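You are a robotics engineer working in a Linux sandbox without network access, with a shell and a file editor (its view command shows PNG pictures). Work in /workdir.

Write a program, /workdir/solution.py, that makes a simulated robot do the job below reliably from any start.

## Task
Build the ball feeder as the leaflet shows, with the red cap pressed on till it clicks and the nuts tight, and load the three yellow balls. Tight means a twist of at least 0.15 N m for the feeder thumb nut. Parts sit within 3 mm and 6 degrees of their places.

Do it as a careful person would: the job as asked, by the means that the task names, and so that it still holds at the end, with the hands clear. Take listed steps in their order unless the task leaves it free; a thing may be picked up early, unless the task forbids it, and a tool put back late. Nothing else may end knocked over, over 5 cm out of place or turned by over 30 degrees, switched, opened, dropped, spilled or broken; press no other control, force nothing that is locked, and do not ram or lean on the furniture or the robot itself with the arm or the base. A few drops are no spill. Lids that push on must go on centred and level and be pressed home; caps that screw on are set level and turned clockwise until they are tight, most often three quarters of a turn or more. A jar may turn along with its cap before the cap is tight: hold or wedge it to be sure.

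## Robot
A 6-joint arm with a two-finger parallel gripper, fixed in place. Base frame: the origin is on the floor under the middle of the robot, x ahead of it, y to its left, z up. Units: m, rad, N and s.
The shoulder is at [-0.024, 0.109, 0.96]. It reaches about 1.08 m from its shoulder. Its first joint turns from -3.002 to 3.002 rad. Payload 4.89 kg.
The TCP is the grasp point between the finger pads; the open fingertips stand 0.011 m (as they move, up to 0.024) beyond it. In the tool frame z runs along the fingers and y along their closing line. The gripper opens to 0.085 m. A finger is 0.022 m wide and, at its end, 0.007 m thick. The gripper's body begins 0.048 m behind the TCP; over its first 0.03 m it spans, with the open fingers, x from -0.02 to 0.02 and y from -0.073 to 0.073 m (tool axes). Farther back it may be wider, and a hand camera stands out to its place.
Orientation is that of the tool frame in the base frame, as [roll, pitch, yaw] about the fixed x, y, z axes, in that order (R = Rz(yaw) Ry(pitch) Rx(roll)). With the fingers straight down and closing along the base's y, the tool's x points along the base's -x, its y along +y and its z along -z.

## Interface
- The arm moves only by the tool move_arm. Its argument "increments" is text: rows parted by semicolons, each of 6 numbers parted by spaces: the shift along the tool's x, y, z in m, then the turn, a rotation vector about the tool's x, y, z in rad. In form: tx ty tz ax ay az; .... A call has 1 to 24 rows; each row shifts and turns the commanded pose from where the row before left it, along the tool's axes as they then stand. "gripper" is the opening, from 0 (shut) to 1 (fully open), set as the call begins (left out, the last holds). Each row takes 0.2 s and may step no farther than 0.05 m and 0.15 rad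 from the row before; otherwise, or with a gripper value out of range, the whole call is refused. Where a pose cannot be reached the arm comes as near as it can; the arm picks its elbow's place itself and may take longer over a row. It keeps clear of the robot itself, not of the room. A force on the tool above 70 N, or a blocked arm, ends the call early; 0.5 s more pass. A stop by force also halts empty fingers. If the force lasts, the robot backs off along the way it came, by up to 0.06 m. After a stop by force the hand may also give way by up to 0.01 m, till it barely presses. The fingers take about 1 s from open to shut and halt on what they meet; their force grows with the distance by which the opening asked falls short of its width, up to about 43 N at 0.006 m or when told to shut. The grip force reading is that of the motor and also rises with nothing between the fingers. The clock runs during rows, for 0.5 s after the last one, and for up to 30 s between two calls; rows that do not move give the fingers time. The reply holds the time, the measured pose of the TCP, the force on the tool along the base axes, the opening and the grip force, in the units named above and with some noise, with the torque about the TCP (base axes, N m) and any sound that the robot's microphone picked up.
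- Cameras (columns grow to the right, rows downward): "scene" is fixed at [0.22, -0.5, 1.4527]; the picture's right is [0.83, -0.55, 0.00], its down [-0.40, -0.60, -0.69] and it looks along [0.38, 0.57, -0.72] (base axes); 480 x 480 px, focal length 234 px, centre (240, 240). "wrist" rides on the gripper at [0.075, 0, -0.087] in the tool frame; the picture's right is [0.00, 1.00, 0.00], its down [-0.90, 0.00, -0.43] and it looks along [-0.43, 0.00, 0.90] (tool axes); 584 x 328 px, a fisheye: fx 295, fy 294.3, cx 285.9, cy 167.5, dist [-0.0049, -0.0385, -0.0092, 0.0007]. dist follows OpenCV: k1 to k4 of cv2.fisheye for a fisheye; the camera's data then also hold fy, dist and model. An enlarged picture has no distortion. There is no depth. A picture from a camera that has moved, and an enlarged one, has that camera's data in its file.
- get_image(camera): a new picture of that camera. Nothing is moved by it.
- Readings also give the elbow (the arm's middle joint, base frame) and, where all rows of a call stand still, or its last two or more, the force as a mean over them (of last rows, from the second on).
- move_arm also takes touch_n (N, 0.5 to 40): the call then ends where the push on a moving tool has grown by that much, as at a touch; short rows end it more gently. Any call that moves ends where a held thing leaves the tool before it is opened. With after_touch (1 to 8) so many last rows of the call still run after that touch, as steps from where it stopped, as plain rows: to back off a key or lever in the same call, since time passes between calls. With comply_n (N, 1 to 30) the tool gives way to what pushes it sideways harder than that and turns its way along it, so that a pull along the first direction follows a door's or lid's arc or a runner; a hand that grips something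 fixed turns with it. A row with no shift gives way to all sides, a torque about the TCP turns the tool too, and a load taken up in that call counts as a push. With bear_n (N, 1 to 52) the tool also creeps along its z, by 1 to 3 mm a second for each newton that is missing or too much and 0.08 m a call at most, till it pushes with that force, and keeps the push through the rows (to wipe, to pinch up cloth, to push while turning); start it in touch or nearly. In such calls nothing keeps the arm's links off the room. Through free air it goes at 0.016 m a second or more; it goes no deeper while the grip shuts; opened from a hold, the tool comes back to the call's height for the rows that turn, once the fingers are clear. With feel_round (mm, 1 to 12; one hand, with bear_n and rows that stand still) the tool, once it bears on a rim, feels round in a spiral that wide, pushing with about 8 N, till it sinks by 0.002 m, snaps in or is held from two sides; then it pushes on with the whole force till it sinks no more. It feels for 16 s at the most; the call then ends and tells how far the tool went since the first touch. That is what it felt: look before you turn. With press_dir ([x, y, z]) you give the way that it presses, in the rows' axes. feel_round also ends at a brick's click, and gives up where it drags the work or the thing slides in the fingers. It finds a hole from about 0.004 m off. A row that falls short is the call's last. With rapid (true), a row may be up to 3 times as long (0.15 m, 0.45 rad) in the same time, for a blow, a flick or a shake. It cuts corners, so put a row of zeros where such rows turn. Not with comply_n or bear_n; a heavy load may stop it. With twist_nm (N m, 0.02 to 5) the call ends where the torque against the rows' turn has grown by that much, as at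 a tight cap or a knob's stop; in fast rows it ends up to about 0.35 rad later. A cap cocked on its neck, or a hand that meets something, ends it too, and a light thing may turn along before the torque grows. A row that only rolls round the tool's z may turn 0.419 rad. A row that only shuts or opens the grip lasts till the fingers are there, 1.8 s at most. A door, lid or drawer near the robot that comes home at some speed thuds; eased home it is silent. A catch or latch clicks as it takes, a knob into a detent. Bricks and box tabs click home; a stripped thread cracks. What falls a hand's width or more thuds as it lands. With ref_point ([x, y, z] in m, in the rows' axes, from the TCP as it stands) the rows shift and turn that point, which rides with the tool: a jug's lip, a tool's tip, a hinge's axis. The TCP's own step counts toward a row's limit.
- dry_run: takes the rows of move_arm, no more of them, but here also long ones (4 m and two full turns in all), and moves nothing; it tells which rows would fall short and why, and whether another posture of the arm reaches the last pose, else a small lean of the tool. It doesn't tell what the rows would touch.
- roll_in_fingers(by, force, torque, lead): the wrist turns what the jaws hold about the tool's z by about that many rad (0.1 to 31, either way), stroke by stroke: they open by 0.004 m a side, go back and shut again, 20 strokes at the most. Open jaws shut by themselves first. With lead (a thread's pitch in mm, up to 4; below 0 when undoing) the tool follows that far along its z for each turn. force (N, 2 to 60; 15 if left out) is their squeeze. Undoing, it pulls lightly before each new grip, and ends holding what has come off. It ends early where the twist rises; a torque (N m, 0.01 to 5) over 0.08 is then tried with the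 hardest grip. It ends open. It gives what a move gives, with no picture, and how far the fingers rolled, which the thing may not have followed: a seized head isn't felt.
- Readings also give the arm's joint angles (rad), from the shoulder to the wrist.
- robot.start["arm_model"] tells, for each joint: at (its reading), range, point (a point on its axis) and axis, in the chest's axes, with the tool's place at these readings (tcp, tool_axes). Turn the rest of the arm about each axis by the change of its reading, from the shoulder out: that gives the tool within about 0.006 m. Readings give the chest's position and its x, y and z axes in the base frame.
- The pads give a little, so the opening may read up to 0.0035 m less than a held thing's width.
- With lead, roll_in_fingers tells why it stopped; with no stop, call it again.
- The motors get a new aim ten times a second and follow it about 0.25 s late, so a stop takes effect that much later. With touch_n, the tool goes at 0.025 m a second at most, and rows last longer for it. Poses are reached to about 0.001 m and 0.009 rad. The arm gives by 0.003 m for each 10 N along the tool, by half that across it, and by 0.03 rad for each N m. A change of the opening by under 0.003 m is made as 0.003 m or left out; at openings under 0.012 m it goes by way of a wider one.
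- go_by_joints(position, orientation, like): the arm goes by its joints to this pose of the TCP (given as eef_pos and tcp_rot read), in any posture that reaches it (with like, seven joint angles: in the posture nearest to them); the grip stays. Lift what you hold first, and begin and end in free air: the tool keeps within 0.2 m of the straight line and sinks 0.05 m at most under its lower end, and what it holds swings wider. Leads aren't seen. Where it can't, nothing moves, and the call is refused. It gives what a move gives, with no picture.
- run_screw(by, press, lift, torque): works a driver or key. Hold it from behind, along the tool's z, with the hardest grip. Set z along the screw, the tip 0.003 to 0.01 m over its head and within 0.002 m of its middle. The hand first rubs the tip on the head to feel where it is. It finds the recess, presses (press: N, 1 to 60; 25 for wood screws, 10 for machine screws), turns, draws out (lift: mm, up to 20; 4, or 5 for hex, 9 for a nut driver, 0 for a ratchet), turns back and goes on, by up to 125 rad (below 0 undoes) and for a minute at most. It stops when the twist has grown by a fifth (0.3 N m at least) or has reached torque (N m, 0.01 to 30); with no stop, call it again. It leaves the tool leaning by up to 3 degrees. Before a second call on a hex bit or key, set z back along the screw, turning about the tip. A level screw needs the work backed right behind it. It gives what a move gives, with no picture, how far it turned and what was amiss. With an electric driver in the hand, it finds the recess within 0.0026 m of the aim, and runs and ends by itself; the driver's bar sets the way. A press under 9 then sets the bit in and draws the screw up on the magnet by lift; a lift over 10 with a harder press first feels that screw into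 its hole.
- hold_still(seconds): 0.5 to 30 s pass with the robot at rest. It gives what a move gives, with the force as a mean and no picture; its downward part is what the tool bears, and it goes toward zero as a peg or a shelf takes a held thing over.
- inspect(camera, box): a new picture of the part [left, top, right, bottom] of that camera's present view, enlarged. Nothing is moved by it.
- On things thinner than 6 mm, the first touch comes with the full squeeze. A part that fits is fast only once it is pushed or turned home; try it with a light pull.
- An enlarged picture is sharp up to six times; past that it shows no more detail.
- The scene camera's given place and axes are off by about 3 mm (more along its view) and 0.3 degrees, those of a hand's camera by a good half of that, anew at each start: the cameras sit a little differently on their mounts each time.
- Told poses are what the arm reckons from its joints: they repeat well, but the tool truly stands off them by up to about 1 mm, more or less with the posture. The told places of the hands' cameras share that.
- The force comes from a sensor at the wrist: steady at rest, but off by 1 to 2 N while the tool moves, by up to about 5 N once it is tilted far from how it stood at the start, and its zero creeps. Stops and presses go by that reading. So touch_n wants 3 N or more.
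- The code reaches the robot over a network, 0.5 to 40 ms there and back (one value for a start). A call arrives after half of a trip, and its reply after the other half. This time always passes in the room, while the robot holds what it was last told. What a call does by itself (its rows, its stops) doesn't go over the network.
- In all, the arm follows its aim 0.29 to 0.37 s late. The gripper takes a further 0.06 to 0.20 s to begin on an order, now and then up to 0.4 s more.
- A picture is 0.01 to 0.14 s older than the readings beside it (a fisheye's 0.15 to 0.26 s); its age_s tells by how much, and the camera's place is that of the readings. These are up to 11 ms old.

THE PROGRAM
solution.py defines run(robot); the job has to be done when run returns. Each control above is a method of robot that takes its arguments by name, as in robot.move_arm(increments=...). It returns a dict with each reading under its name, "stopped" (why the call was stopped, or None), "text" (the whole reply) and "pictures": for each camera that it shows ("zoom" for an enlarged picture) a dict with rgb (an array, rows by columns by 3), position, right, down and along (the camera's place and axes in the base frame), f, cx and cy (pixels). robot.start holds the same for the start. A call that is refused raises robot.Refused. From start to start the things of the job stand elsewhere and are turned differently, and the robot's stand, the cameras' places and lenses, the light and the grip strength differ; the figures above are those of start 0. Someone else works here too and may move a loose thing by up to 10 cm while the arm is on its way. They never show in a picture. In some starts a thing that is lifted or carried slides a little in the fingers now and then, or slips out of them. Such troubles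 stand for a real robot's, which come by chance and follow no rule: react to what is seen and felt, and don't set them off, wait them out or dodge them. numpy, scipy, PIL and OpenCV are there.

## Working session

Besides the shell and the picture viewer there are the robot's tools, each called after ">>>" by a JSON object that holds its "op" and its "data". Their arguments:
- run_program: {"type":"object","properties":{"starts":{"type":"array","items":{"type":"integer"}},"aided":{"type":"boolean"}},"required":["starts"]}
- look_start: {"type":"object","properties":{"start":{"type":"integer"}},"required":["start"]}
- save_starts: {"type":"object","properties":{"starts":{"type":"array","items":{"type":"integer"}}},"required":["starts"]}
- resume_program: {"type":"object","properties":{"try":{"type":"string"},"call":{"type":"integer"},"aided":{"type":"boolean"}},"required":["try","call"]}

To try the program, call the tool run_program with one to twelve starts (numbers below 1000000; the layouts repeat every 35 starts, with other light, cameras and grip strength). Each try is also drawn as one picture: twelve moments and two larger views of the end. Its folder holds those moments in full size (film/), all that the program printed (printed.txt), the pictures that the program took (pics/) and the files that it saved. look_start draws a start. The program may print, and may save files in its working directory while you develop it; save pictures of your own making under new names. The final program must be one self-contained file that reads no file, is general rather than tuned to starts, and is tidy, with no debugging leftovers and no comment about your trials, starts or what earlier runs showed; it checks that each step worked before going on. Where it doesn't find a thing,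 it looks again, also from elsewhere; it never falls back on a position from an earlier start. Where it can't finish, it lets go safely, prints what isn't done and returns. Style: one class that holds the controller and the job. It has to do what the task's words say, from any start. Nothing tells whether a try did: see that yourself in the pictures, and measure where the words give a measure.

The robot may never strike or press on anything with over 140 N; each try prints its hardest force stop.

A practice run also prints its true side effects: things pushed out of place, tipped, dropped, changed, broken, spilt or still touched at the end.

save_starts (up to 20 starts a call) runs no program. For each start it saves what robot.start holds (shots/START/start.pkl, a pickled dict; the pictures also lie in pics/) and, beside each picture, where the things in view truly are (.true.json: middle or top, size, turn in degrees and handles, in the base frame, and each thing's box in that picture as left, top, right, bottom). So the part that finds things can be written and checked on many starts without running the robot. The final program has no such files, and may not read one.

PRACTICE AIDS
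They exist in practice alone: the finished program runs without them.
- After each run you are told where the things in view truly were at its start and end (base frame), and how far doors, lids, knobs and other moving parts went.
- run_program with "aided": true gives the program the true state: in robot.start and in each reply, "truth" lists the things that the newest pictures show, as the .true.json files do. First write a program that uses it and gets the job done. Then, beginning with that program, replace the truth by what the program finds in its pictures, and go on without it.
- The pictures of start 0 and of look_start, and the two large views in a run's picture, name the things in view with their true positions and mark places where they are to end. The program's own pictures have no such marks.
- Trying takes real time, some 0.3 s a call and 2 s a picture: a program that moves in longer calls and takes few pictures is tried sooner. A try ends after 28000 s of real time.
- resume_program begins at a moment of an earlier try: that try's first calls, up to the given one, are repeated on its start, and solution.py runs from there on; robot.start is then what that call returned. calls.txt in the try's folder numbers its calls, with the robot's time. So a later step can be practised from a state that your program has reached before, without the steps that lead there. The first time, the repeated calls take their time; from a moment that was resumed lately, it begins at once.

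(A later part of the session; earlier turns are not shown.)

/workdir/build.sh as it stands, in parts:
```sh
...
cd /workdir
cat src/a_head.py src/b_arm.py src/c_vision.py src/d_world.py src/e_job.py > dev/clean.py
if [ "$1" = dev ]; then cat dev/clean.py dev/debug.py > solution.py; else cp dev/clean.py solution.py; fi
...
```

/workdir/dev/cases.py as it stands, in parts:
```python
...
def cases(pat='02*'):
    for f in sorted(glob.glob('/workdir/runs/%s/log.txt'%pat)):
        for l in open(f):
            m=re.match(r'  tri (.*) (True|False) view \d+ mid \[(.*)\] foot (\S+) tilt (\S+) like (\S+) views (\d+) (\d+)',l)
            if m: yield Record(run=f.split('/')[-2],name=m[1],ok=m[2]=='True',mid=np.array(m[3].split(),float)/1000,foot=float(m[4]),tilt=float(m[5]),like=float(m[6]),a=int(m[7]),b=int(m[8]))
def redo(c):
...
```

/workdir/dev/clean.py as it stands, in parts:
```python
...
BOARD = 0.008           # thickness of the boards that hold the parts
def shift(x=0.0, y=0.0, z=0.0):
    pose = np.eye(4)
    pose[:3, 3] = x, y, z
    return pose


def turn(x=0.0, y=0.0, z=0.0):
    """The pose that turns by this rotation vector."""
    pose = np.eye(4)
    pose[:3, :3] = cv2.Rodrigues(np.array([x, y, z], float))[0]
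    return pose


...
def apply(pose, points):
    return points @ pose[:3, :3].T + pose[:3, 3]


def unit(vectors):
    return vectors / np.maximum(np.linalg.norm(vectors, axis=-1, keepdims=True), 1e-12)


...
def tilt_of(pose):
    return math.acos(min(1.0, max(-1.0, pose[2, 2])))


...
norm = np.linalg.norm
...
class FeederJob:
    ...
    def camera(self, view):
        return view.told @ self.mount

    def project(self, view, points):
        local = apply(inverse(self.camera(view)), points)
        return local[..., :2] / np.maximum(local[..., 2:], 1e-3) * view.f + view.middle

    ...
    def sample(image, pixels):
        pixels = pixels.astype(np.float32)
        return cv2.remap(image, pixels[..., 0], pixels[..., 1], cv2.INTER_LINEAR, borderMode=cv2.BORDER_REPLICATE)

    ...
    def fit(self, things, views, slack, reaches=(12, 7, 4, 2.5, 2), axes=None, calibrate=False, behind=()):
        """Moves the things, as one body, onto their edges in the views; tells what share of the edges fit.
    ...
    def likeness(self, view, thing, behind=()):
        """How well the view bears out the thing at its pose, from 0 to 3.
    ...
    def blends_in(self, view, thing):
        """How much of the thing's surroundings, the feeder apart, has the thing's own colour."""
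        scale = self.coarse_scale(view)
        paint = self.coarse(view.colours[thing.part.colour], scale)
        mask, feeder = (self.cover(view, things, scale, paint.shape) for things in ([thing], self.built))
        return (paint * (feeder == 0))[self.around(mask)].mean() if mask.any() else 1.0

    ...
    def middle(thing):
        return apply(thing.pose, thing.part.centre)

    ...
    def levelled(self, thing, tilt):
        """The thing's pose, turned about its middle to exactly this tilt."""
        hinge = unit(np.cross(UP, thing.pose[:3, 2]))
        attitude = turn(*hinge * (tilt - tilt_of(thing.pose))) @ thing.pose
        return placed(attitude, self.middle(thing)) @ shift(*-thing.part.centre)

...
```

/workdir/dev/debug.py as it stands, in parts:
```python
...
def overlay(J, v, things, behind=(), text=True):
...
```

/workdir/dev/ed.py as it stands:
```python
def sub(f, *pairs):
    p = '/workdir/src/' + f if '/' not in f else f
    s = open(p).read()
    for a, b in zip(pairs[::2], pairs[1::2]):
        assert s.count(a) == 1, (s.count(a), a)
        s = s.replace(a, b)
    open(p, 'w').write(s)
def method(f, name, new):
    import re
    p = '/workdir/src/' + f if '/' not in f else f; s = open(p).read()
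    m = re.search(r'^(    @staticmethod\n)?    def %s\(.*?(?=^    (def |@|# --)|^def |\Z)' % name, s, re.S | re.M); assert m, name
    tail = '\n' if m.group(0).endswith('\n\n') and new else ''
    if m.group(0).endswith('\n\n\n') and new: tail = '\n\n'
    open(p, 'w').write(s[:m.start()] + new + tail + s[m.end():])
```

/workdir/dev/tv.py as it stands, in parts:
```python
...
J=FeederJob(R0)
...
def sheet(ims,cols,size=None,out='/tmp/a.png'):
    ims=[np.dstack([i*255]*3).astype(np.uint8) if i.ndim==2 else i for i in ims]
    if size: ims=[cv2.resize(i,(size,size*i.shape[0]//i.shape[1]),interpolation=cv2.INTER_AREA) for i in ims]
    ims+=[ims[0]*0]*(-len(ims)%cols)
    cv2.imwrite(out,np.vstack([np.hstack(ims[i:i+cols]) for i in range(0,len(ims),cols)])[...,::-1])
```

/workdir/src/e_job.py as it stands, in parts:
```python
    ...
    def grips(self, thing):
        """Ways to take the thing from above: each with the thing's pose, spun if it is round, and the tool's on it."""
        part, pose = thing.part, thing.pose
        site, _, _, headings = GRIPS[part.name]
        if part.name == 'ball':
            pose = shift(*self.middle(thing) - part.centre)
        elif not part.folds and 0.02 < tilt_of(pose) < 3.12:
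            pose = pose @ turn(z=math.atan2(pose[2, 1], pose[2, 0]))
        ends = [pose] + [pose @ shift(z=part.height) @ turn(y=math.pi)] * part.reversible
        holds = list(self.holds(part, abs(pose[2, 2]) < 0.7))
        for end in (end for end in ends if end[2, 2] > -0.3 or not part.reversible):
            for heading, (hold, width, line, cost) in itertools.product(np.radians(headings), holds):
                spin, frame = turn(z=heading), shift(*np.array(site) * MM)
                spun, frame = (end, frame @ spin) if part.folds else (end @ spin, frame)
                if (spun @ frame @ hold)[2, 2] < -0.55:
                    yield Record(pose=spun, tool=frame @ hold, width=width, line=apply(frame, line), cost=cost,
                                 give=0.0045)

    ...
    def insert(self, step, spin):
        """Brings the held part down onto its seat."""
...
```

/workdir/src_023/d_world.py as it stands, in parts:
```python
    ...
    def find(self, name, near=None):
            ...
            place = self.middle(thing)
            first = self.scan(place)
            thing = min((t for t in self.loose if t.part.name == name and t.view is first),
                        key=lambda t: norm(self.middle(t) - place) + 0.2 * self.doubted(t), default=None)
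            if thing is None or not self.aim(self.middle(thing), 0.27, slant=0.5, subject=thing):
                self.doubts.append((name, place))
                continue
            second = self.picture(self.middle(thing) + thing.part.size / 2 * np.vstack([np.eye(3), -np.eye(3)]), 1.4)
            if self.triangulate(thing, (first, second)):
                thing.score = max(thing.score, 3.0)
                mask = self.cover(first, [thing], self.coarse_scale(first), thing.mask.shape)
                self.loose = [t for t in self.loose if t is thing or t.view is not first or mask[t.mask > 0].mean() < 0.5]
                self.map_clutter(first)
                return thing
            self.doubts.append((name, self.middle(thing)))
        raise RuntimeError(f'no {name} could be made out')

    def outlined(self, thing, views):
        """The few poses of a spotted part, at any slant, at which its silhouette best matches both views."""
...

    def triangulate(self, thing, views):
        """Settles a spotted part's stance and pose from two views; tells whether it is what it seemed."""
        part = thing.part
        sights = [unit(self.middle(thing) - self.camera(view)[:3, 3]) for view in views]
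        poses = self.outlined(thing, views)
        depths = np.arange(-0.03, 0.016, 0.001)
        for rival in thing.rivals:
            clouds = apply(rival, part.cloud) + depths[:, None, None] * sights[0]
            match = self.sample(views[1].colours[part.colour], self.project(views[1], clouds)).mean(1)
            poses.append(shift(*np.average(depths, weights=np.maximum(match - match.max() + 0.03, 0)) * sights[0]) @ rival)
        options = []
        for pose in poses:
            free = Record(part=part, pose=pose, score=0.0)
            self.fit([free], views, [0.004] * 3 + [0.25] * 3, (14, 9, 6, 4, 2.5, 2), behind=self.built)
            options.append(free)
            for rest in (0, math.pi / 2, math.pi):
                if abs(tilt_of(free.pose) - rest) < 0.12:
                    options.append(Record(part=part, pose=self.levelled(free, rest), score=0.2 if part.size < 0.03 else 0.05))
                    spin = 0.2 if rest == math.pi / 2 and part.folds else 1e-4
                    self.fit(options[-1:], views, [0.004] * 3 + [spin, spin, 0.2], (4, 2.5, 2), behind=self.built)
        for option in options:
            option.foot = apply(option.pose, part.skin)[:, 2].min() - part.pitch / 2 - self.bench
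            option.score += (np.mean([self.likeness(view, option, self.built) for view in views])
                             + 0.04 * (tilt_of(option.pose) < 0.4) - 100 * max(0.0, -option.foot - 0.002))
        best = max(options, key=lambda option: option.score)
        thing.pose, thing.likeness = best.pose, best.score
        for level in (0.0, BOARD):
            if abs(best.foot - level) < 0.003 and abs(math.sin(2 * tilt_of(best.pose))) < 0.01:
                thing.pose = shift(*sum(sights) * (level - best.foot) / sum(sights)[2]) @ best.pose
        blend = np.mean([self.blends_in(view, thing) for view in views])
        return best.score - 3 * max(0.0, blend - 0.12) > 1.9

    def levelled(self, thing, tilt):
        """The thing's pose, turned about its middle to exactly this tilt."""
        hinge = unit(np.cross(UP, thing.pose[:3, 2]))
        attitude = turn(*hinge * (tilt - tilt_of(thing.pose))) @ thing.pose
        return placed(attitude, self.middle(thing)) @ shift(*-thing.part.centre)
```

View /tmp/a.png

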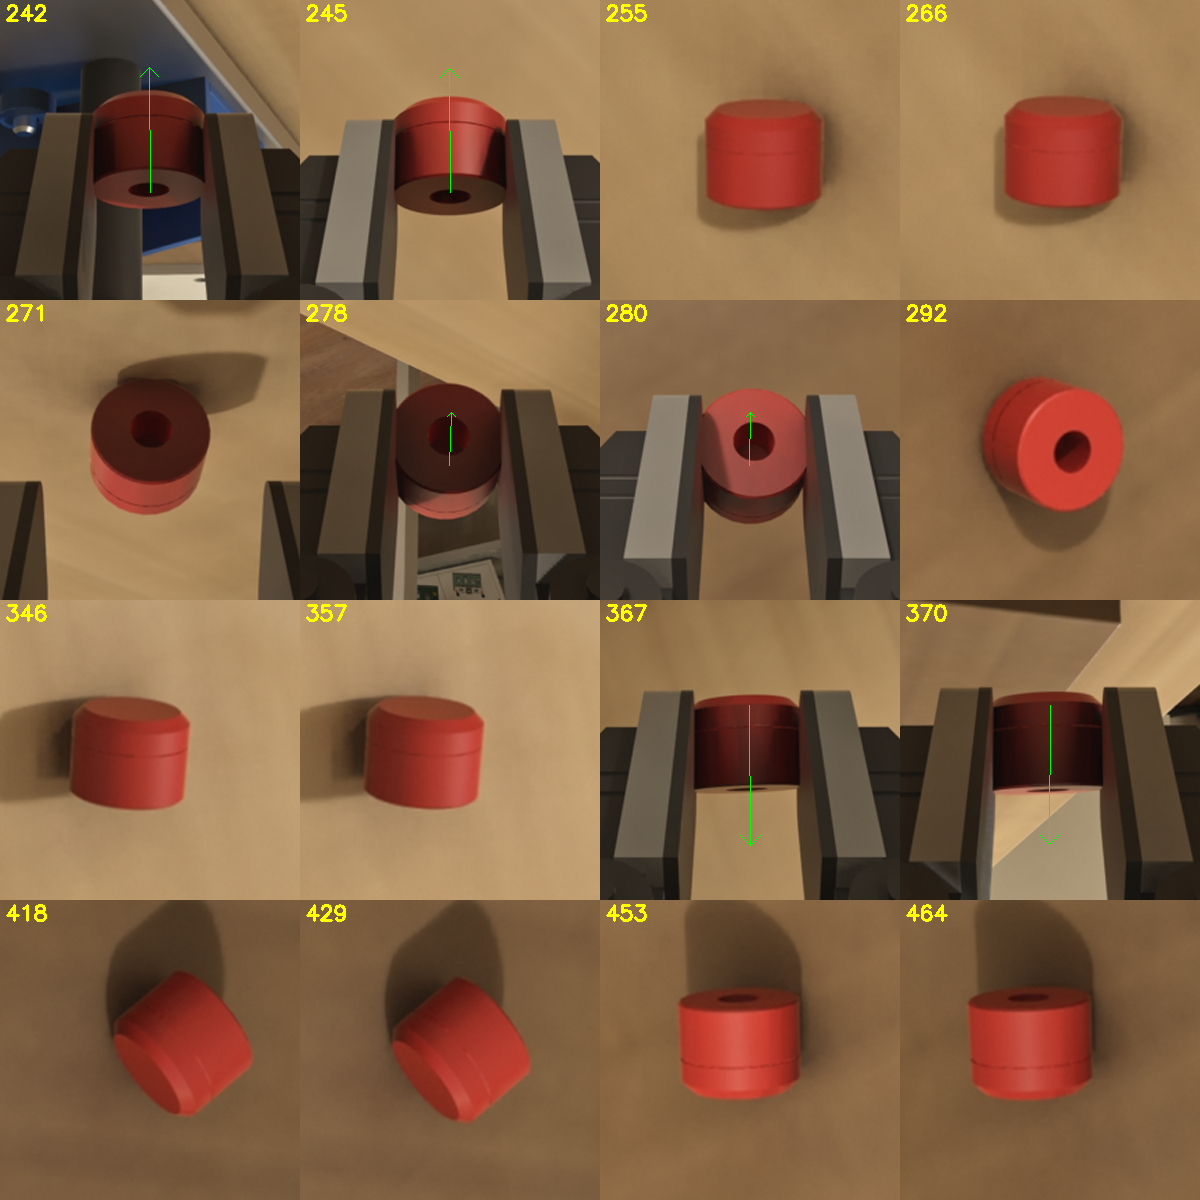

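```bash
cd /workdir; cat > /tmp/t3.py <<'E'
exec(open('/workdir/dev/cases.py').read())
L=lambda *a:None
for c in cases('02[2-4]*'):
    if c.ok and c.name in('cap','nut','collar') and 50<c.tilt<130:
        t,a,b=redo(c)
        if t is None: continue
        views=(a,b); part=t.part
        def sc(pose):
            o=Record(part=part,pose=pose); 
            J.fit([o],views,[0.004]*3+[1e-4,1e-4,0.2],(6,4,2.5,2),behind=J.built)
            return o,[J.likeness(v,o,J.built) for v in views]
        o1,s1=sc(t.pose); o2,s2=sc(t.pose@shift(z=part.height)@turn(y=math.pi))
        print(c.run,c.name,c.b,'tilt %.0f like %.2f'%(math.degrees(tilt_of(t.pose)),t.likeness),'same',np.array(s1),'flipped',np.array(s2),'FLIP' if sum(s2)>sum(s1) else '',flush=True)
E
timeout 550 python3 /tmp/t3.py
```

```text
022_start36 nut 498 tilt 90 like 2.53 same [2.4  2.26] flipped [2.18 1.67] 
022_start36 nut 509 tilt 90 like 2.54 same [2.44 2.24] flipped [2.19 1.7 ] 
022_start46 cap 199 tilt 90 like 2.53 same [2.32 2.32] flipped [2.52 2.  ] 
022_start46 cap 206 tilt 90 like 2.64 same [2.42 2.45] flipped [2.42 2.  ] 
022_start46 cap 218 tilt 90 like 2.44 same [2.31 2.19] flipped [2.22 1.73] 
022_start46 cap 229 tilt 90 like 2.47 same [2.36 2.2 ] flipped [2.2  1.76] 
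022_start46 cap 241 tilt 90 like 2.73 same [2.58 2.49] flipped [2.46 2.  ] 
022_start46 cap 248 tilt 90 like 2.72 same [2.61 2.45] flipped [2.46 2.05] 
022_start46 cap 259 tilt 90 like 2.81 same [2.76 2.46] flipped [2.47 2.09] 
022_start46 cap 270 tilt 90 like 2.73 same [2.64 2.41] flipped [2.42 2.11] 
022_start46 cap 275 tilt 90 like 2.73 same [2.68 2.4 ] flipped [2.44 2.09] 
022_start46 cap 286 tilt 103 like 2.41 same [2.55 2.28] flipped [2.44 2.15] 
022_start46 cap 291 tilt 90 like 2.75 same [2.71 2.38] flipped [2.33 2.06] 
022_start46 cap 302 tilt 99 like 2.41 same [2.48 2.26] flipped [2.43 2.14] 
022_start54 nut 417 tilt 90 like 2.41 same [2.22 2.17] flipped [2.06 1.73] 
022_start54 nut 424 tilt 90 like 2.38 same [2.26 2.09] flipped [2.06 1.8 ] 
022_start54 nut 453 tilt 90 like 2.41 same [2.23 2.2 ] flipped [2.05 1.71] 
022_start54 nut 460 tilt 90 like 2.43 same [2.22 2.22] flipped [2.05 1.76] 
022_start54 nut 485 tilt 90 like 2.49 same [2.29 2.19] flipped [1.93 1.73] 
022_start54 nut 496 tilt 90 like 2.50 same [2.25 2.38] flipped [1.96 1.7 ] 
022_start54 nut 518 tilt 90 like 2.38 same [2.34 2.07] flipped [1.98 1.72] 
022_start54 nut 525 tilt 90 like 2.48 same [2.39 2.11] flipped [2.05 1.7 ] 
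023_start46 cap 235 tilt 90 like 2.68 same [2.55 2.41] flipped [2.49 2.05] 
023_start46 cap 242 tilt 90 like 2.66 same [2.56 2.43] flipped [2.4  1.54] 
023_start46 cap 266 tilt 90 like 2.95 same [2.73 2.75] flipped [2.52 2.09] 
023_start46 cap 277 tilt 90 like 2.96 same [2.72 2.75] flipped [2.46 2.07] 
023_start53 nut 469 tilt 90 like 2.46 same [2.33 2.19] flipped [2.06 1.8 ] 
023_start53 nut 480 tilt 90 like 2.47 same [2.34 2.21] flipped [2.03 1.87] 
023_start87 cap 249 tilt 90 like 2.87 same [2.76 2.59] flipped [2.5  2.29] 
023_start87 cap 260 tilt 90 like 2.91 same [2.73 2.69] flipped [2.48 2.11] 
023_start87 cap 270 tilt 90 like 2.97 same [2.89 2.63] flipped [2.48 2.1 ] 
023_start87 cap 277 tilt 90 like 2.91 same [2.74 2.65] flipped [2.43 2.15] 
023_start89 nut 441 tilt 90 like 2.48 same [2.38 2.16] flipped [2.15 1.83] 
023_start89 nut 448 tilt 90 like 2.52 same [2.41 2.21] flipped [2.09 1.82] 
023_start89 nut 474 tilt 90 like 2.55 same [2.51 2.23] flipped [2.13 1.82] 
023_start89 nut 481 tilt 90 like 2.55 same [2.48 2.22] flipped [2.27 1.84] 
024_start22 cap 255 tilt 90 like 2.71 same [2.55 2.47] flipped [2.35 2.28] 
024_start22 cap 266 tilt 90 like 2.54 same [2.43 2.24] flipped [2.51 2.52] FLIP
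024_start22 cap 346 tilt 90 like 2.56 same [2.5  2.19] flipped [2.33 2.14] 
024_start22 cap 357 tilt 98 like 2.32 same [2.38 2.23] flipped [2.44 2.19] FLIP
024_start22 cap 418 tilt 90 like 2.80 same [2.59 2.62] flipped [2.29 2.2 ] 
024_start22 cap 429 tilt 90 like 2.78 same [2.56 2.61] flipped [2.26 2.1 ] 
024_start22 cap 453 tilt 90 like 2.68 same [2.5  2.58] flipped [2.42 2.16] 
024_start22 cap 464 tilt 90 like 2.70 same [2.51 2.57] flipped [2.39 2.15] 
024_start22 cap 543 tilt 90 like 2.66 same [2.6 2.3] flipped [2.32 2.19] 
024_start22 cap 554 tilt 90 like 2.71 same [2.65 2.36] flipped [2.33 2.17] 
024_start22 nut 858 tilt 90 like 2.31 same [2.2  2.07] flipped [1.93 1.63] 
024_start22 nut 869 tilt 90 like 2.35 same [2.16 2.01] flipped [1.91 1.59] 
024_start22 nut 887 tilt 90 like 2.39 same [2.16 2.23] flipped [1.99 1.66] 
024_start22 nut 898 tilt 90 like 2.45 same [2.31 2.21] flipped [2.01 1.7 ] 
024_start22 nut 924 tilt 90 like 2.51 same [2.37 2.21] flipped [2.13 1.85] 
024_start22 nut 935 tilt 90 like 2.52 same [2.41 2.21] flipped [2.18 1.86] 
024_start22 nut 959 tilt 90 like 2.38 same [2.26 2.09] flipped [2.01 1.75] 
024_start22 nut 970 tilt 90 like 2.44 same [2.35 2.1 ] flipped [2.13 1.75] 
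024_start22 nut 994 tilt 90 like 2.48 same [2.44 2.17] flipped [2.15 1.85] 
024_start22 nut 1005 tilt 90 like 2.49 same [2.43 2.17] flipped [2.12 1.84] 
024_start22 nut 1028 tilt 90 like 2.42 same [2.37 2.15] flipped [2.04 1.76] 
024_start22 nut 1039 tilt 90 like 2.45 same [2.31 2.13] flipped [2.08 1.76] 
024_start22 nut 1064 tilt 90 like 2.49 same [2.41 2.17] flipped [2.08 1.83] 
024_start22 nut 1075 tilt 90 like 2.48 same [2.43 2.19] flipped [2.15 1.81] 
024_start22 nut 1098 tilt 90 like 2.42 same [2.33 2.08] flipped [2.09 1.76] 
024_start22 nut 1109 tilt 90 like 2.44 same [2.39 2.11] flipped [2.1  1.79] 
024_start22 nut 1133 tilt 90 like 2.52 same [2.48 2.17] flipped [2.15 1.82] 
024_start22 nut 1144 tilt 90 like 2.46 same [2.4  2.12] flipped [2.15 1.83] 
024_start22 nut 1165 tilt 90 like 2.37 same [2.28 2.12] flipped [2.07 1.75] 
024_start22 nut 1176 tilt 90 like 2.42 same [2.3  2.13] flipped [2.04 1.79] 
024_start22 nut 1201 tilt 90 like 2.51 same [2.45 2.17] flipped [2.22 1.81] 
024_start22 nut 1212 tilt 90 like 2.47 same [2.43 2.12] flipped [2.11 1.8 ] 
024_start22 nut 1237 tilt 90 like 2.37 same [2.26 2.09] flipped [2.04 1.73] 
024_start22 nut 1248 tilt 90 like 2.43 same [2.31 2.13] flipped [2.06 1.75] 
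024_start22 nut 1273 tilt 90 like 2.50 same [2.43 2.13] flipped [2.12 1.77] 
024_start22 nut 1284 tilt 90 like 2.48 same [2.43 2.15] flipped [2.09 1.84] 
024_start22 nut 1307 tilt 90 like 2.45 same [2.35 2.14] flipped [2.08 1.73] 
024_start22 nut 1318 tilt 90 like 2.41 same [2.34 2.12] flipped [2.04 1.77] 
024_start22 nut 1341 tilt 90 like 2.51 same [2.48 2.17] flipped [2.13 1.77] 
024_start22 nut 1352 tilt 90 like 2.50 same [2.47 2.15] flipped [2.17 1.72] 
024_start22 nut 1373 tilt 90 like 2.36 same [2.26 2.07] flipped [2.05 1.73] 
024_start22 nut 1384 tilt 90 like 2.39 same [2.3  2.09] flipped [1.99 1.74] 
024_start22 nut 1409 tilt 90 like 2.49 same [2.44 2.17] flipped [2.17 1.72] 
024_start22 nut 1420 tilt 90 like 2.53 same [2.45 2.21] flipped [2.16 1.76] 
024_start22 nut 1443 tilt 90 like 2.39 same [2.31 2.09] flipped [2.03 1.73] 
024_start22 nut 1454 tilt 90 like 2.40 same [2.29 2.17] flipped [2.07 1.73] 
024_start22 nut 1478 tilt 90 like 2.49 same [2.41 2.16] flipped [2.13 1.79] 
024_start22 nut 1489 tilt 90 like 2.50 same [2.43 2.2 ] flipped [2.17 1.78] 
024_start22 nut 1511 tilt 90 like 2.42 same [2.31 2.1 ] flipped [2.01 1.78] 
024_start22 nut 1522 tilt 90 like 2.40 same [2.3  2.08] flipped [2.09 1.75] 
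024_start22 nut 1547 tilt 90 like 2.47 same [2.45 2.2 ] flipped [2.16 1.82] 
024_start22 nut 1558 tilt 90 like 2.47 same [2.42 2.13] flipped [2.12 1.81] 
024_start22 nut 1584 tilt 90 like 2.39 same [2.29 2.08] flipped [1.98 1.73] 
024_start22 nut 1595 tilt 90 like 2.39 same [2.25 2.14] flipped [2.04 1.76] 
024_start22 nut 1619 tilt 90 like 2.50 same [2.43 2.18] flipped [2.08 1.82] 
024_start22 nut 1630 tilt 90 like 2.51 same [2.46 2.17] flipped [2.05 1.79] 
024_start22 nut 1654 tilt 90 like 2.42 same [2.32 2.21] flipped [2.02 1.78] 
024_start22 nut 1665 tilt 90 like 2.43 same [2.32 2.15] flipped [2.08 1.84] 
024_start22 nut 1690 tilt 90 like 2.51 same [2.41 2.22] flipped [2.03 1.83] 
024_start22 nut 1701 tilt 90 like 2.56 same [2.49 2.21] flipped [2.11 1.86] 
024_start22 nut 1724 tilt 90 like 2.40 same [2.27 2.14] flipped [2.02 1.73] 
024_start22 nut 1735 tilt 90 like 2.36 same [2.28 2.12] flipped [2.06 1.74] 
024_start22 nut 1761 tilt 90 like 2.58 same [2.47 2.27] flipped [2.1  1.88] 
024_start22 nut 1772 tilt 90 like 2.57 same [2.45 2.28] flipped [2.12 1.85] 
024_start22 nut 1796 tilt 90 like 2.47 same [2.34 2.2 ] flipped [2.09 1.84] 
024_start22 nut 1807 tilt 90 like 2.44 same [2.32 2.17] flipped [2.06 1.82] 
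024_start22 nut 1834 tilt 90 like 2.56 same [2.46 2.25] flipped [2.1  1.84] 
024_start22 nut 1845 tilt 90 like 2.52 same [2.46 2.21] flipped [2.11 1.83] 
024_start22 nut 1869 tilt 90 like 2.40 same [2.29 2.14] flipped [1.96 1.68] 
024_start22 nut 1880 tilt 90 like 2.39 same [2.3  2.15] flipped [2.04 1.63] 
024_start22 nut 1906 tilt 90 like 2.55 same [2.45 2.22] flipped [2.17 1.86] 
024_start22 nut 1917 tilt 90 like 2.55 same [2.45 2.26] flipped [2.15 1.83] 
024_start28 cap 276 tilt 90 like 2.85 same [2.76 2.54] flipped [2.42 2.2 ] 
024_start28 cap 287 tilt 90 like 2.82 same [2.74 2.49] flipped [2.41 2.22] 
024_start28 cap 297 tilt 90 like 2.82 same [2.6  2.63] flipped [2.49 2.13] 
024_start28 cap 308 tilt 90 like 2.86 same [2.7  2.62] flipped [2.43 2.1 ] 
024_start31 nut 425 tilt 90 like 2.13 same [2.03 1.83] flipped [1.86 1.39] 
024_start31 nut 432 tilt 90 like 2.07 same [2.02 1.69] flipped [1.96 1.43] 
```

```bash
cd /workdir; cat > /tmp/t4.py <<'E'
exec(open('/workdir/dev/cases.py').read())
L=lambda *a:None
ims=[]
for c in cases('024_start22'):
    if c.b in (266,346,357):
        t,a,b=redo(c); views=(a,b); part=t.part
        for pose in (t.pose,t.pose@shift(z=part.height)@turn(y=math.pi)):
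            o=Record(part=part,pose=J.levelled(Record(part=part,pose=pose),math.pi/2)); 
            J.fit([o],views,[0.004]*3+[1e-4,1e-4,0.2],(6,4,2.5,2),behind=J.built)
            for v in views:
                im=overlay(J,v,[o],text=False); cc=J.project(v,J.middle(o)); s=v.f/norm(J.middle(o)-v.told[:3,3])*0.016
                z=150/s; im=cv2.warpAffine(im,np.float32([[z,0,150-z*cc[0]],[0,z,150-z*cc[1]]]),(300,300),flags=cv2.INTER_CUBIC)
                q=np.int32((J.project(v,apply(o.pose,np.array([[0,0,0],[0,0,.016]])))-cc)*z+150); cv2.arrowedLine(im,tuple(q[0]),tuple(q[1]),(0,255,255),1)
                cv2.putText(im,'%d %.2f'%(v.n,J.likeness(v,o)),(5,20),0,.7,(255,255,0),2); ims.append(im)
sheet(ims,4)
E
timeout 550 python3 /tmp/t4.py
```

```text
(no output)
```

View /tmp/a.png

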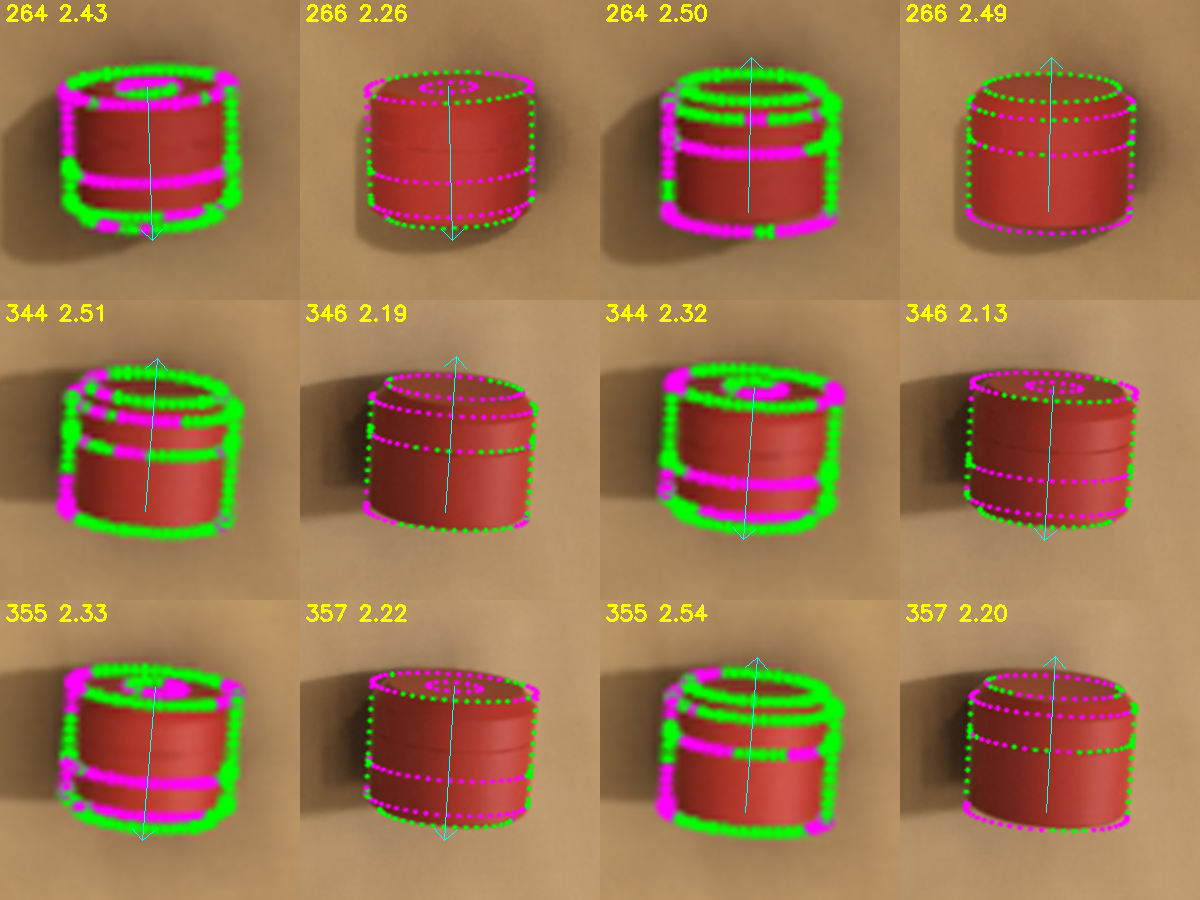

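```bash
cd /workdir; cp -r src src_024; cat dev/ed.py; cat > /tmp/e1.py <<'E'
import sys; sys.path.insert(0,'/workdir/dev')
from ed import *
method('d_world.py','triangulate','''    def triangulate(self, thing, views):
        """Settles a spotted part's stance and pose from two views; tells whether it is what it seemed."""
        part = thing.part
        sights = [unit(self.middle(thing) - self.camera(view)[:3, 3]) for view in views]
        poses = self.outlined(thing, views)
        depths = np.arange(-0.03, 0.016, 0.001)
        for rival in thing.rivals:
            clouds = apply(rival, part.cloud) + depths[:, None, None] * sights[0]
            match = self.sample(views[1].colours[part.colour], self.project(views[1], clouds)).mean(1)
            poses.append(shift(*np.average(depths, weights=np.maximum(match - match.max() + 0.03, 0)) * sights[0]) @ rival)
        best = self.best_fit(part, poses, views)
        if not part.reversible and not part.folds:
            best = self.best_fit(part, [best.pose, self.upended(part, best.pose)], views, best)
        thing.pose, thing.likeness = best.pose, best.score
        for level in (0.0, BOARD):
            if abs(best.foot - level) < 0.003 and abs(math.sin(2 * tilt_of(best.pose))) < 0.01:
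                thing.pose = shift(*sum(sights) * (level - best.foot) / sum(sights)[2]) @ best.pose
        blend = np.mean([self.blends_in(view, thing) for view in views])
        return best.score - 3 * max(0.0, blend - 0.12) > (1.9 if best.foot < 0.025 else 2.25)

    def best_fit(self, part, poses, views, *rivals):
        """Fits the part to the views from each pose, as it is and at rest, and returns the one most like them."""
        options = []
        for pose in poses:
            free = Record(part=part, pose=pose, score=0.0)
            self.fit([free], views, [0.004] * 3 + [0.25] * 3, (14, 9, 6, 4, 2.5, 2), behind=self.built)
            options.append(free)
            for rest in (0, math.pi / 2, math.pi):
                if abs(tilt_of(free.pose) - rest) < 0.16:
                    options.append(Record(part=part, pose=self.levelled(free, rest), score=0.2 if part.size < 0.03 else 0.05))
                    spin = 0.2 if rest == math.pi / 2 and part.folds else 1e-4
                    self.fit(options[-1:], views, [0.004] * 3 + [spin, spin, 0.2], (4, 2.5, 2), behind=self.built)
        for option in options:
            option.foot = apply(option.pose, part.skin)[:, 2].min() - part.pitch / 2 - self.bench
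            option.score += 0.04 * (tilt_of(option.pose) < 0.4) - 100 * max(0.0, -option.foot - 0.002)
            for view in views:
                nudged = Record(part=part, pose=option.pose)
                self.fit([nudged], [view], [3e-4] * 3 + [1e-4] * 3, (4, 2), behind=self.built)
                option.score += self.likeness(view, nudged, self.built) / len(views)
        return max(*options, *rivals, key=lambda option: option.score)

    @staticmethod
    def upended(part, pose):
        return pose @ shift(z=part.height) @ turn(y=math.pi)
''')
sub('e_job.py',"ends = [pose] + [pose @ shift(z=part.height) @ turn(y=math.pi)] * part.reversible","ends = [pose] + [self.upended(part, pose)] * part.reversible")
E
python3 /tmp/e1.py; ./build.sh dev; cat > /tmp/t5.py <<'E'
exec(open('/workdir/dev/cases.py').read())
L=lambda *a:None
import collections
k=int(sys.argv[1]); seen=collections.Counter()
for i,c in enumerate(cases('02[2-4]*')):
    seen[c.run,c.name]+=1
    if i%2!=k or seen[c.run,c.name]>14: continue
    odd=not c.ok or c.tilt>1 or c.like<2.35 or c.foot>10
    if not odd and i%10>1: continue
    try: t,a,b=redo(c)
    except Exception as e: print('ERR',c.run,c.b,repr(e)); continue
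    if t is None: continue
    d=norm(J.middle(t)-c.mid)*1000; tl=math.degrees(tilt_of(t.pose))
    flag='!' if d>1.5 or abs(tl-c.tilt)>3 and not(t.part.reversible and abs(180-tl-c.tilt)<3) or t.ok!=c.ok else ''
    print(flag or '.',c.run,c.name,c.b,c.ok,t.ok,'foot %.0f tilt %.0f -> %.0f like %.2f -> %.2f moved %.1f'%(c.foot,c.tilt,tl,c.like,t.likeness,d),flush=True)
E
(timeout 560 python3 /tmp/t5.py 0 > /tmp/o0.txt 2>&1 &); timeout 560 python3 /tmp/t5.py 1 > /tmp/o1.txt 2>&1; wc -l /tmp/o?.txt; grep -h -v '^\.' /tmp/o?.txt
```

```text
def sub(f, *pairs):
    p = '/workdir/src/' + f if '/' not in f else f
    s = open(p).read()
    for a, b in zip(pairs[::2], pairs[1::2]):
        assert s.count(a) == 1, (s.count(a), a)
        s = s.replace(a, b)
    open(p, 'w').write(s)
def method(f, name, new):
    import re
    p = '/workdir/src/' + f if '/' not in f else f; s = open(p).read()
    m = re.search(r'^(    @staticmethod\n)?    def %s\(.*?(?=^    (def |@|# --)|^def |\Z)' % name, s, re.S | re.M); assert m, name
    tail = '\n' if m.group(0).endswith('\n\n') and new else ''
    if m.group(0).endswith('\n\n\n') and new: tail = '\n\n'
    open(p, 'w').write(s[:m.start()] + new + tail + s[m.end():])
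1779 solution.py
  110 /tmp/o0.txt
  114 /tmp/o1.txt
  224 total
! 022_start36 nut 473 True True foot 2 tilt 161 -> 45 like 2.08 -> 2.58 moved 2.4
! 022_start46 cap 199 True True foot -0 tilt 94 -> 90 like 2.30 -> 2.59 moved 0.4
! 022_start46 cap 218 True True foot -2 tilt 82 -> 90 like 2.17 -> 2.51 moved 1.4
! 022_start49 long spacer 247 False False foot 19 tilt 0 -> 4 like 1.47 -> 1.47 moved 0.6
! 022_start53 nut 440 True True foot 0 tilt 176 -> 180 like 2.39 -> 2.56 moved 0.6
! 022_start53 nut 456 True True foot -0 tilt 177 -> 180 like 2.45 -> 2.62 moved 0.1
! 022_start53 nut 472 True True foot -1 tilt 176 -> 180 like 2.50 -> 2.62 moved 0.3
! 022_start53 nut 488 True True foot -0 tilt 176 -> 180 like 2.40 -> 2.59 moved 0.3
! 022_start53 nut 504 True True foot -1 tilt 176 -> 180 like 2.44 -> 2.58 moved 0.3
! 022_start53 nut 520 True True foot -1 tilt 177 -> 180 like 2.48 -> 2.58 moved 0.3
! 022_start54 nut 518 True True foot 11 tilt 95 -> 90 like 2.25 -> 2.40 moved 3.2
! 023_start46 tube 557 True True foot 1 tilt 11 -> 11 like 2.28 -> 2.31 moved 3.3
! 023_start89 nut 436 False False foot 14 tilt 90 -> 90 like 1.68 -> 1.74 moved 1.8
! 022_start36 nut 484 True True foot 1 tilt 164 -> 45 like 2.06 -> 2.63 moved 1.6
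! 022_start46 cap 302 True True foot 0 tilt 106 -> 90 like 2.26 -> 2.72 moved 1.0
! 022_start53 nut 451 True True foot -0 tilt 176 -> 180 like 2.38 -> 2.55 moved 0.1
! 022_start53 nut 467 True True foot -0 tilt 176 -> 180 like 2.45 -> 2.58 moved 0.2
! 022_start53 nut 483 True True foot -1 tilt 176 -> 180 like 2.45 -> 2.55 moved 0.3
! 022_start53 nut 499 True True foot -1 tilt 176 -> 180 like 2.48 -> 2.59 moved 0.3
! 022_start53 nut 515 True True foot -1 tilt 177 -> 180 like 2.48 -> 2.63 moved 0.2
! 022_start53 nut 531 True True foot -1 tilt 176 -> 180 like 2.37 -> 2.59 moved 0.7
! 022_start54 nut 438 False False foot 26 tilt 90 -> 90 like 1.30 -> 1.49 moved 5.8
! 022_start54 nut 460 True True foot -0 tilt 94 -> 90 like 2.30 -> 2.42 moved 0.1
! 024_start22 cap 357 True True foot -1 tilt 98 -> 90 like 2.32 -> 2.50 moved 1.0
```

```bash
cd /workdir; cat /tmp/o?.txt | awk '$6=="False"||$7=="False"' | cut -c1-130; echo; cat /tmp/o?.txt | grep -E "foot [0-9]{2,3} " | cut -c1-130 | head -30; echo; cat /tmp/o?.txt | grep True | awk '{for(i=1;i<=NF;i++) if($i=="like") print $(i+3), $0}' | sort -n | head -12 | cut -c1-130; grep -h "start22 cap" /tmp/o?.txt | cut -c1-130
```

```text
. 022_start49 long spacer 229 False False foot 14 tilt 1 -> 0 like 1.29 -> 1.26 moved 0.8
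. 022_start49 long spacer 239 False False foot 15 tilt 0 -> 0 like 1.34 -> 1.34 moved 0.0
! 022_start49 long spacer 247 False False foot 19 tilt 0 -> 4 like 1.47 -> 1.47 moved 0.6
. 022_start54 nut 443 False False foot 14 tilt 90 -> 90 like 1.58 -> 1.73 moved 0.8
! 023_start89 nut 436 False False foot 14 tilt 90 -> 90 like 1.68 -> 1.74 moved 1.8
. 022_start49 long spacer 234 False False foot 12 tilt 0 -> 0 like 1.30 -> 1.33 moved 0.0
. 022_start49 long spacer 243 False False foot 18 tilt 0 -> 0 like 1.22 -> 1.19 moved 0.0
. 022_start49 long spacer 252 False False foot 22 tilt 42 -> 42 like 1.51 -> 1.48 moved 0.0
! 022_start54 nut 438 False False foot 26 tilt 90 -> 90 like 1.30 -> 1.49 moved 5.8
. 022_start54 nut 448 False False foot 8 tilt 90 -> 90 like 1.67 -> 1.81 moved 0.7
. 024_start22 nut 853 False False foot 12 tilt 90 -> 90 like 1.53 -> 1.54 moved 0.0

. 022_start49 long spacer 229 False False foot 14 tilt 1 -> 0 like 1.29 -> 1.26 moved 0.8
. 022_start49 long spacer 239 False False foot 15 tilt 0 -> 0 like 1.34 -> 1.34 moved 0.0
! 022_start49 long spacer 247 False False foot 19 tilt 0 -> 4 like 1.47 -> 1.47 moved 0.6
. 022_start54 nut 443 False False foot 14 tilt 90 -> 90 like 1.58 -> 1.73 moved 0.8
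! 022_start54 nut 518 True True foot 11 tilt 95 -> 90 like 2.25 -> 2.40 moved 3.2
! 023_start89 nut 436 False False foot 14 tilt 90 -> 90 like 1.68 -> 1.74 moved 1.8
. 024_start26 short spacer 352 True True foot 13 tilt 90 -> 90 like 2.58 -> 2.61 moved 0.0
. 022_start49 long spacer 234 False False foot 12 tilt 0 -> 0 like 1.30 -> 1.33 moved 0.0
. 022_start49 long spacer 243 False False foot 18 tilt 0 -> 0 like 1.22 -> 1.19 moved 0.0
. 022_start49 long spacer 252 False False foot 22 tilt 42 -> 42 like 1.51 -> 1.48 moved 0.0
! 022_start54 nut 438 False False foot 26 tilt 90 -> 90 like 1.30 -> 1.49 moved 5.8
. 024_start22 nut 853 False False foot 12 tilt 90 -> 90 like 1.53 -> 1.54 moved 0.0
. 024_start26 ball 564 True True foot 12 tilt 0 -> 0 like 2.93 -> 2.92 moved 0.0

2.01 . 022_start44 tube 434 True True foot 2 tilt 13 -> 13 like 2.01 -> 2.01 moved 0.0
2.08 . 024_start31 nut 432 True True foot 0 tilt 90 -> 90 like 2.07 -> 2.08 moved 0.0
2.13 . 022_start36 tube 303 True True foot 0 tilt 90 -> 90 like 2.11 -> 2.13 moved 0.1
2.14 . 023_start71 tube 573 True True foot 0 tilt 90 -> 90 like 2.15 -> 2.14 moved 0.1
2.22 . 023_start89 nut 400 True True foot 8 tilt 0 -> 0 like 2.21 -> 2.22 moved 0.0
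2.23 . 024_start31 tube 487 True True foot 0 tilt 0 -> 0 like 2.20 -> 2.23 moved 0.0
2.31 ! 023_start46 tube 557 True True foot 1 tilt 11 -> 11 like 2.28 -> 2.31 moved 3.3
2.33 . 024_start22 nut 858 True True foot 0 tilt 90 -> 90 like 2.31 -> 2.33 moved 0.0
2.34 . 024_start22 nut 869 True True foot 0 tilt 90 -> 90 like 2.35 -> 2.34 moved 0.1
2.39 . 022_start54 nut 453 True True foot 0 tilt 90 -> 90 like 2.26 -> 2.39 moved 0.0
2.40 ! 022_start54 nut 518 True True foot 11 tilt 95 -> 90 like 2.25 -> 2.40 moved 3.2
2.40 . 023_start82 tube 474 True True foot 0 tilt 0 -> 0 like 2.33 -> 2.40 moved 0.0
. 024_start22 cap 220 True True foot 0 tilt 180 -> 180 like 2.97 -> 2.98 moved 0.0
. 024_start22 cap 255 True True foot 0 tilt 90 -> 90 like 2.71 -> 2.75 moved 0.1
. 024_start22 cap 292 True True foot 8 tilt 180 -> 180 like 3.00 -> 3.00 moved 0.0
. 024_start22 cap 313 True True foot 8 tilt 180 -> 180 like 3.04 -> 3.05 moved 0.0
. 024_start22 cap 346 True True foot 0 tilt 90 -> 90 like 2.56 -> 2.56 moved 0.1
. 024_start22 cap 381 True True foot 0 tilt 180 -> 180 like 2.45 -> 2.46 moved 0.0
. 024_start22 cap 418 True True foot 8 tilt 90 -> 90 like 2.80 -> 2.81 moved 0.1
. 024_start22 cap 231 True True foot 0 tilt 180 -> 180 like 2.95 -> 2.96 moved 0.0
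. 024_start22 cap 266 True True foot 0 tilt 90 -> 90 like 2.54 -> 2.75 moved 0.1
. 024_start22 cap 303 True True foot 8 tilt 180 -> 180 like 3.01 -> 3.02 moved 0.0
. 024_start22 cap 324 True True foot 8 tilt 180 -> 180 like 3.00 -> 3.01 moved 0.0
! 024_start22 cap 357 True True foot -1 tilt 98 -> 90 like 2.32 -> 2.50 moved 1.0
. 024_start22 cap 392 True True foot 0 tilt 180 -> 180 like 2.45 -> 2.46 moved 0.0
. 024_start22 cap 429 True True foot 8 tilt 90 -> 90 like 2.78 -> 2.79 moved 0.0
```

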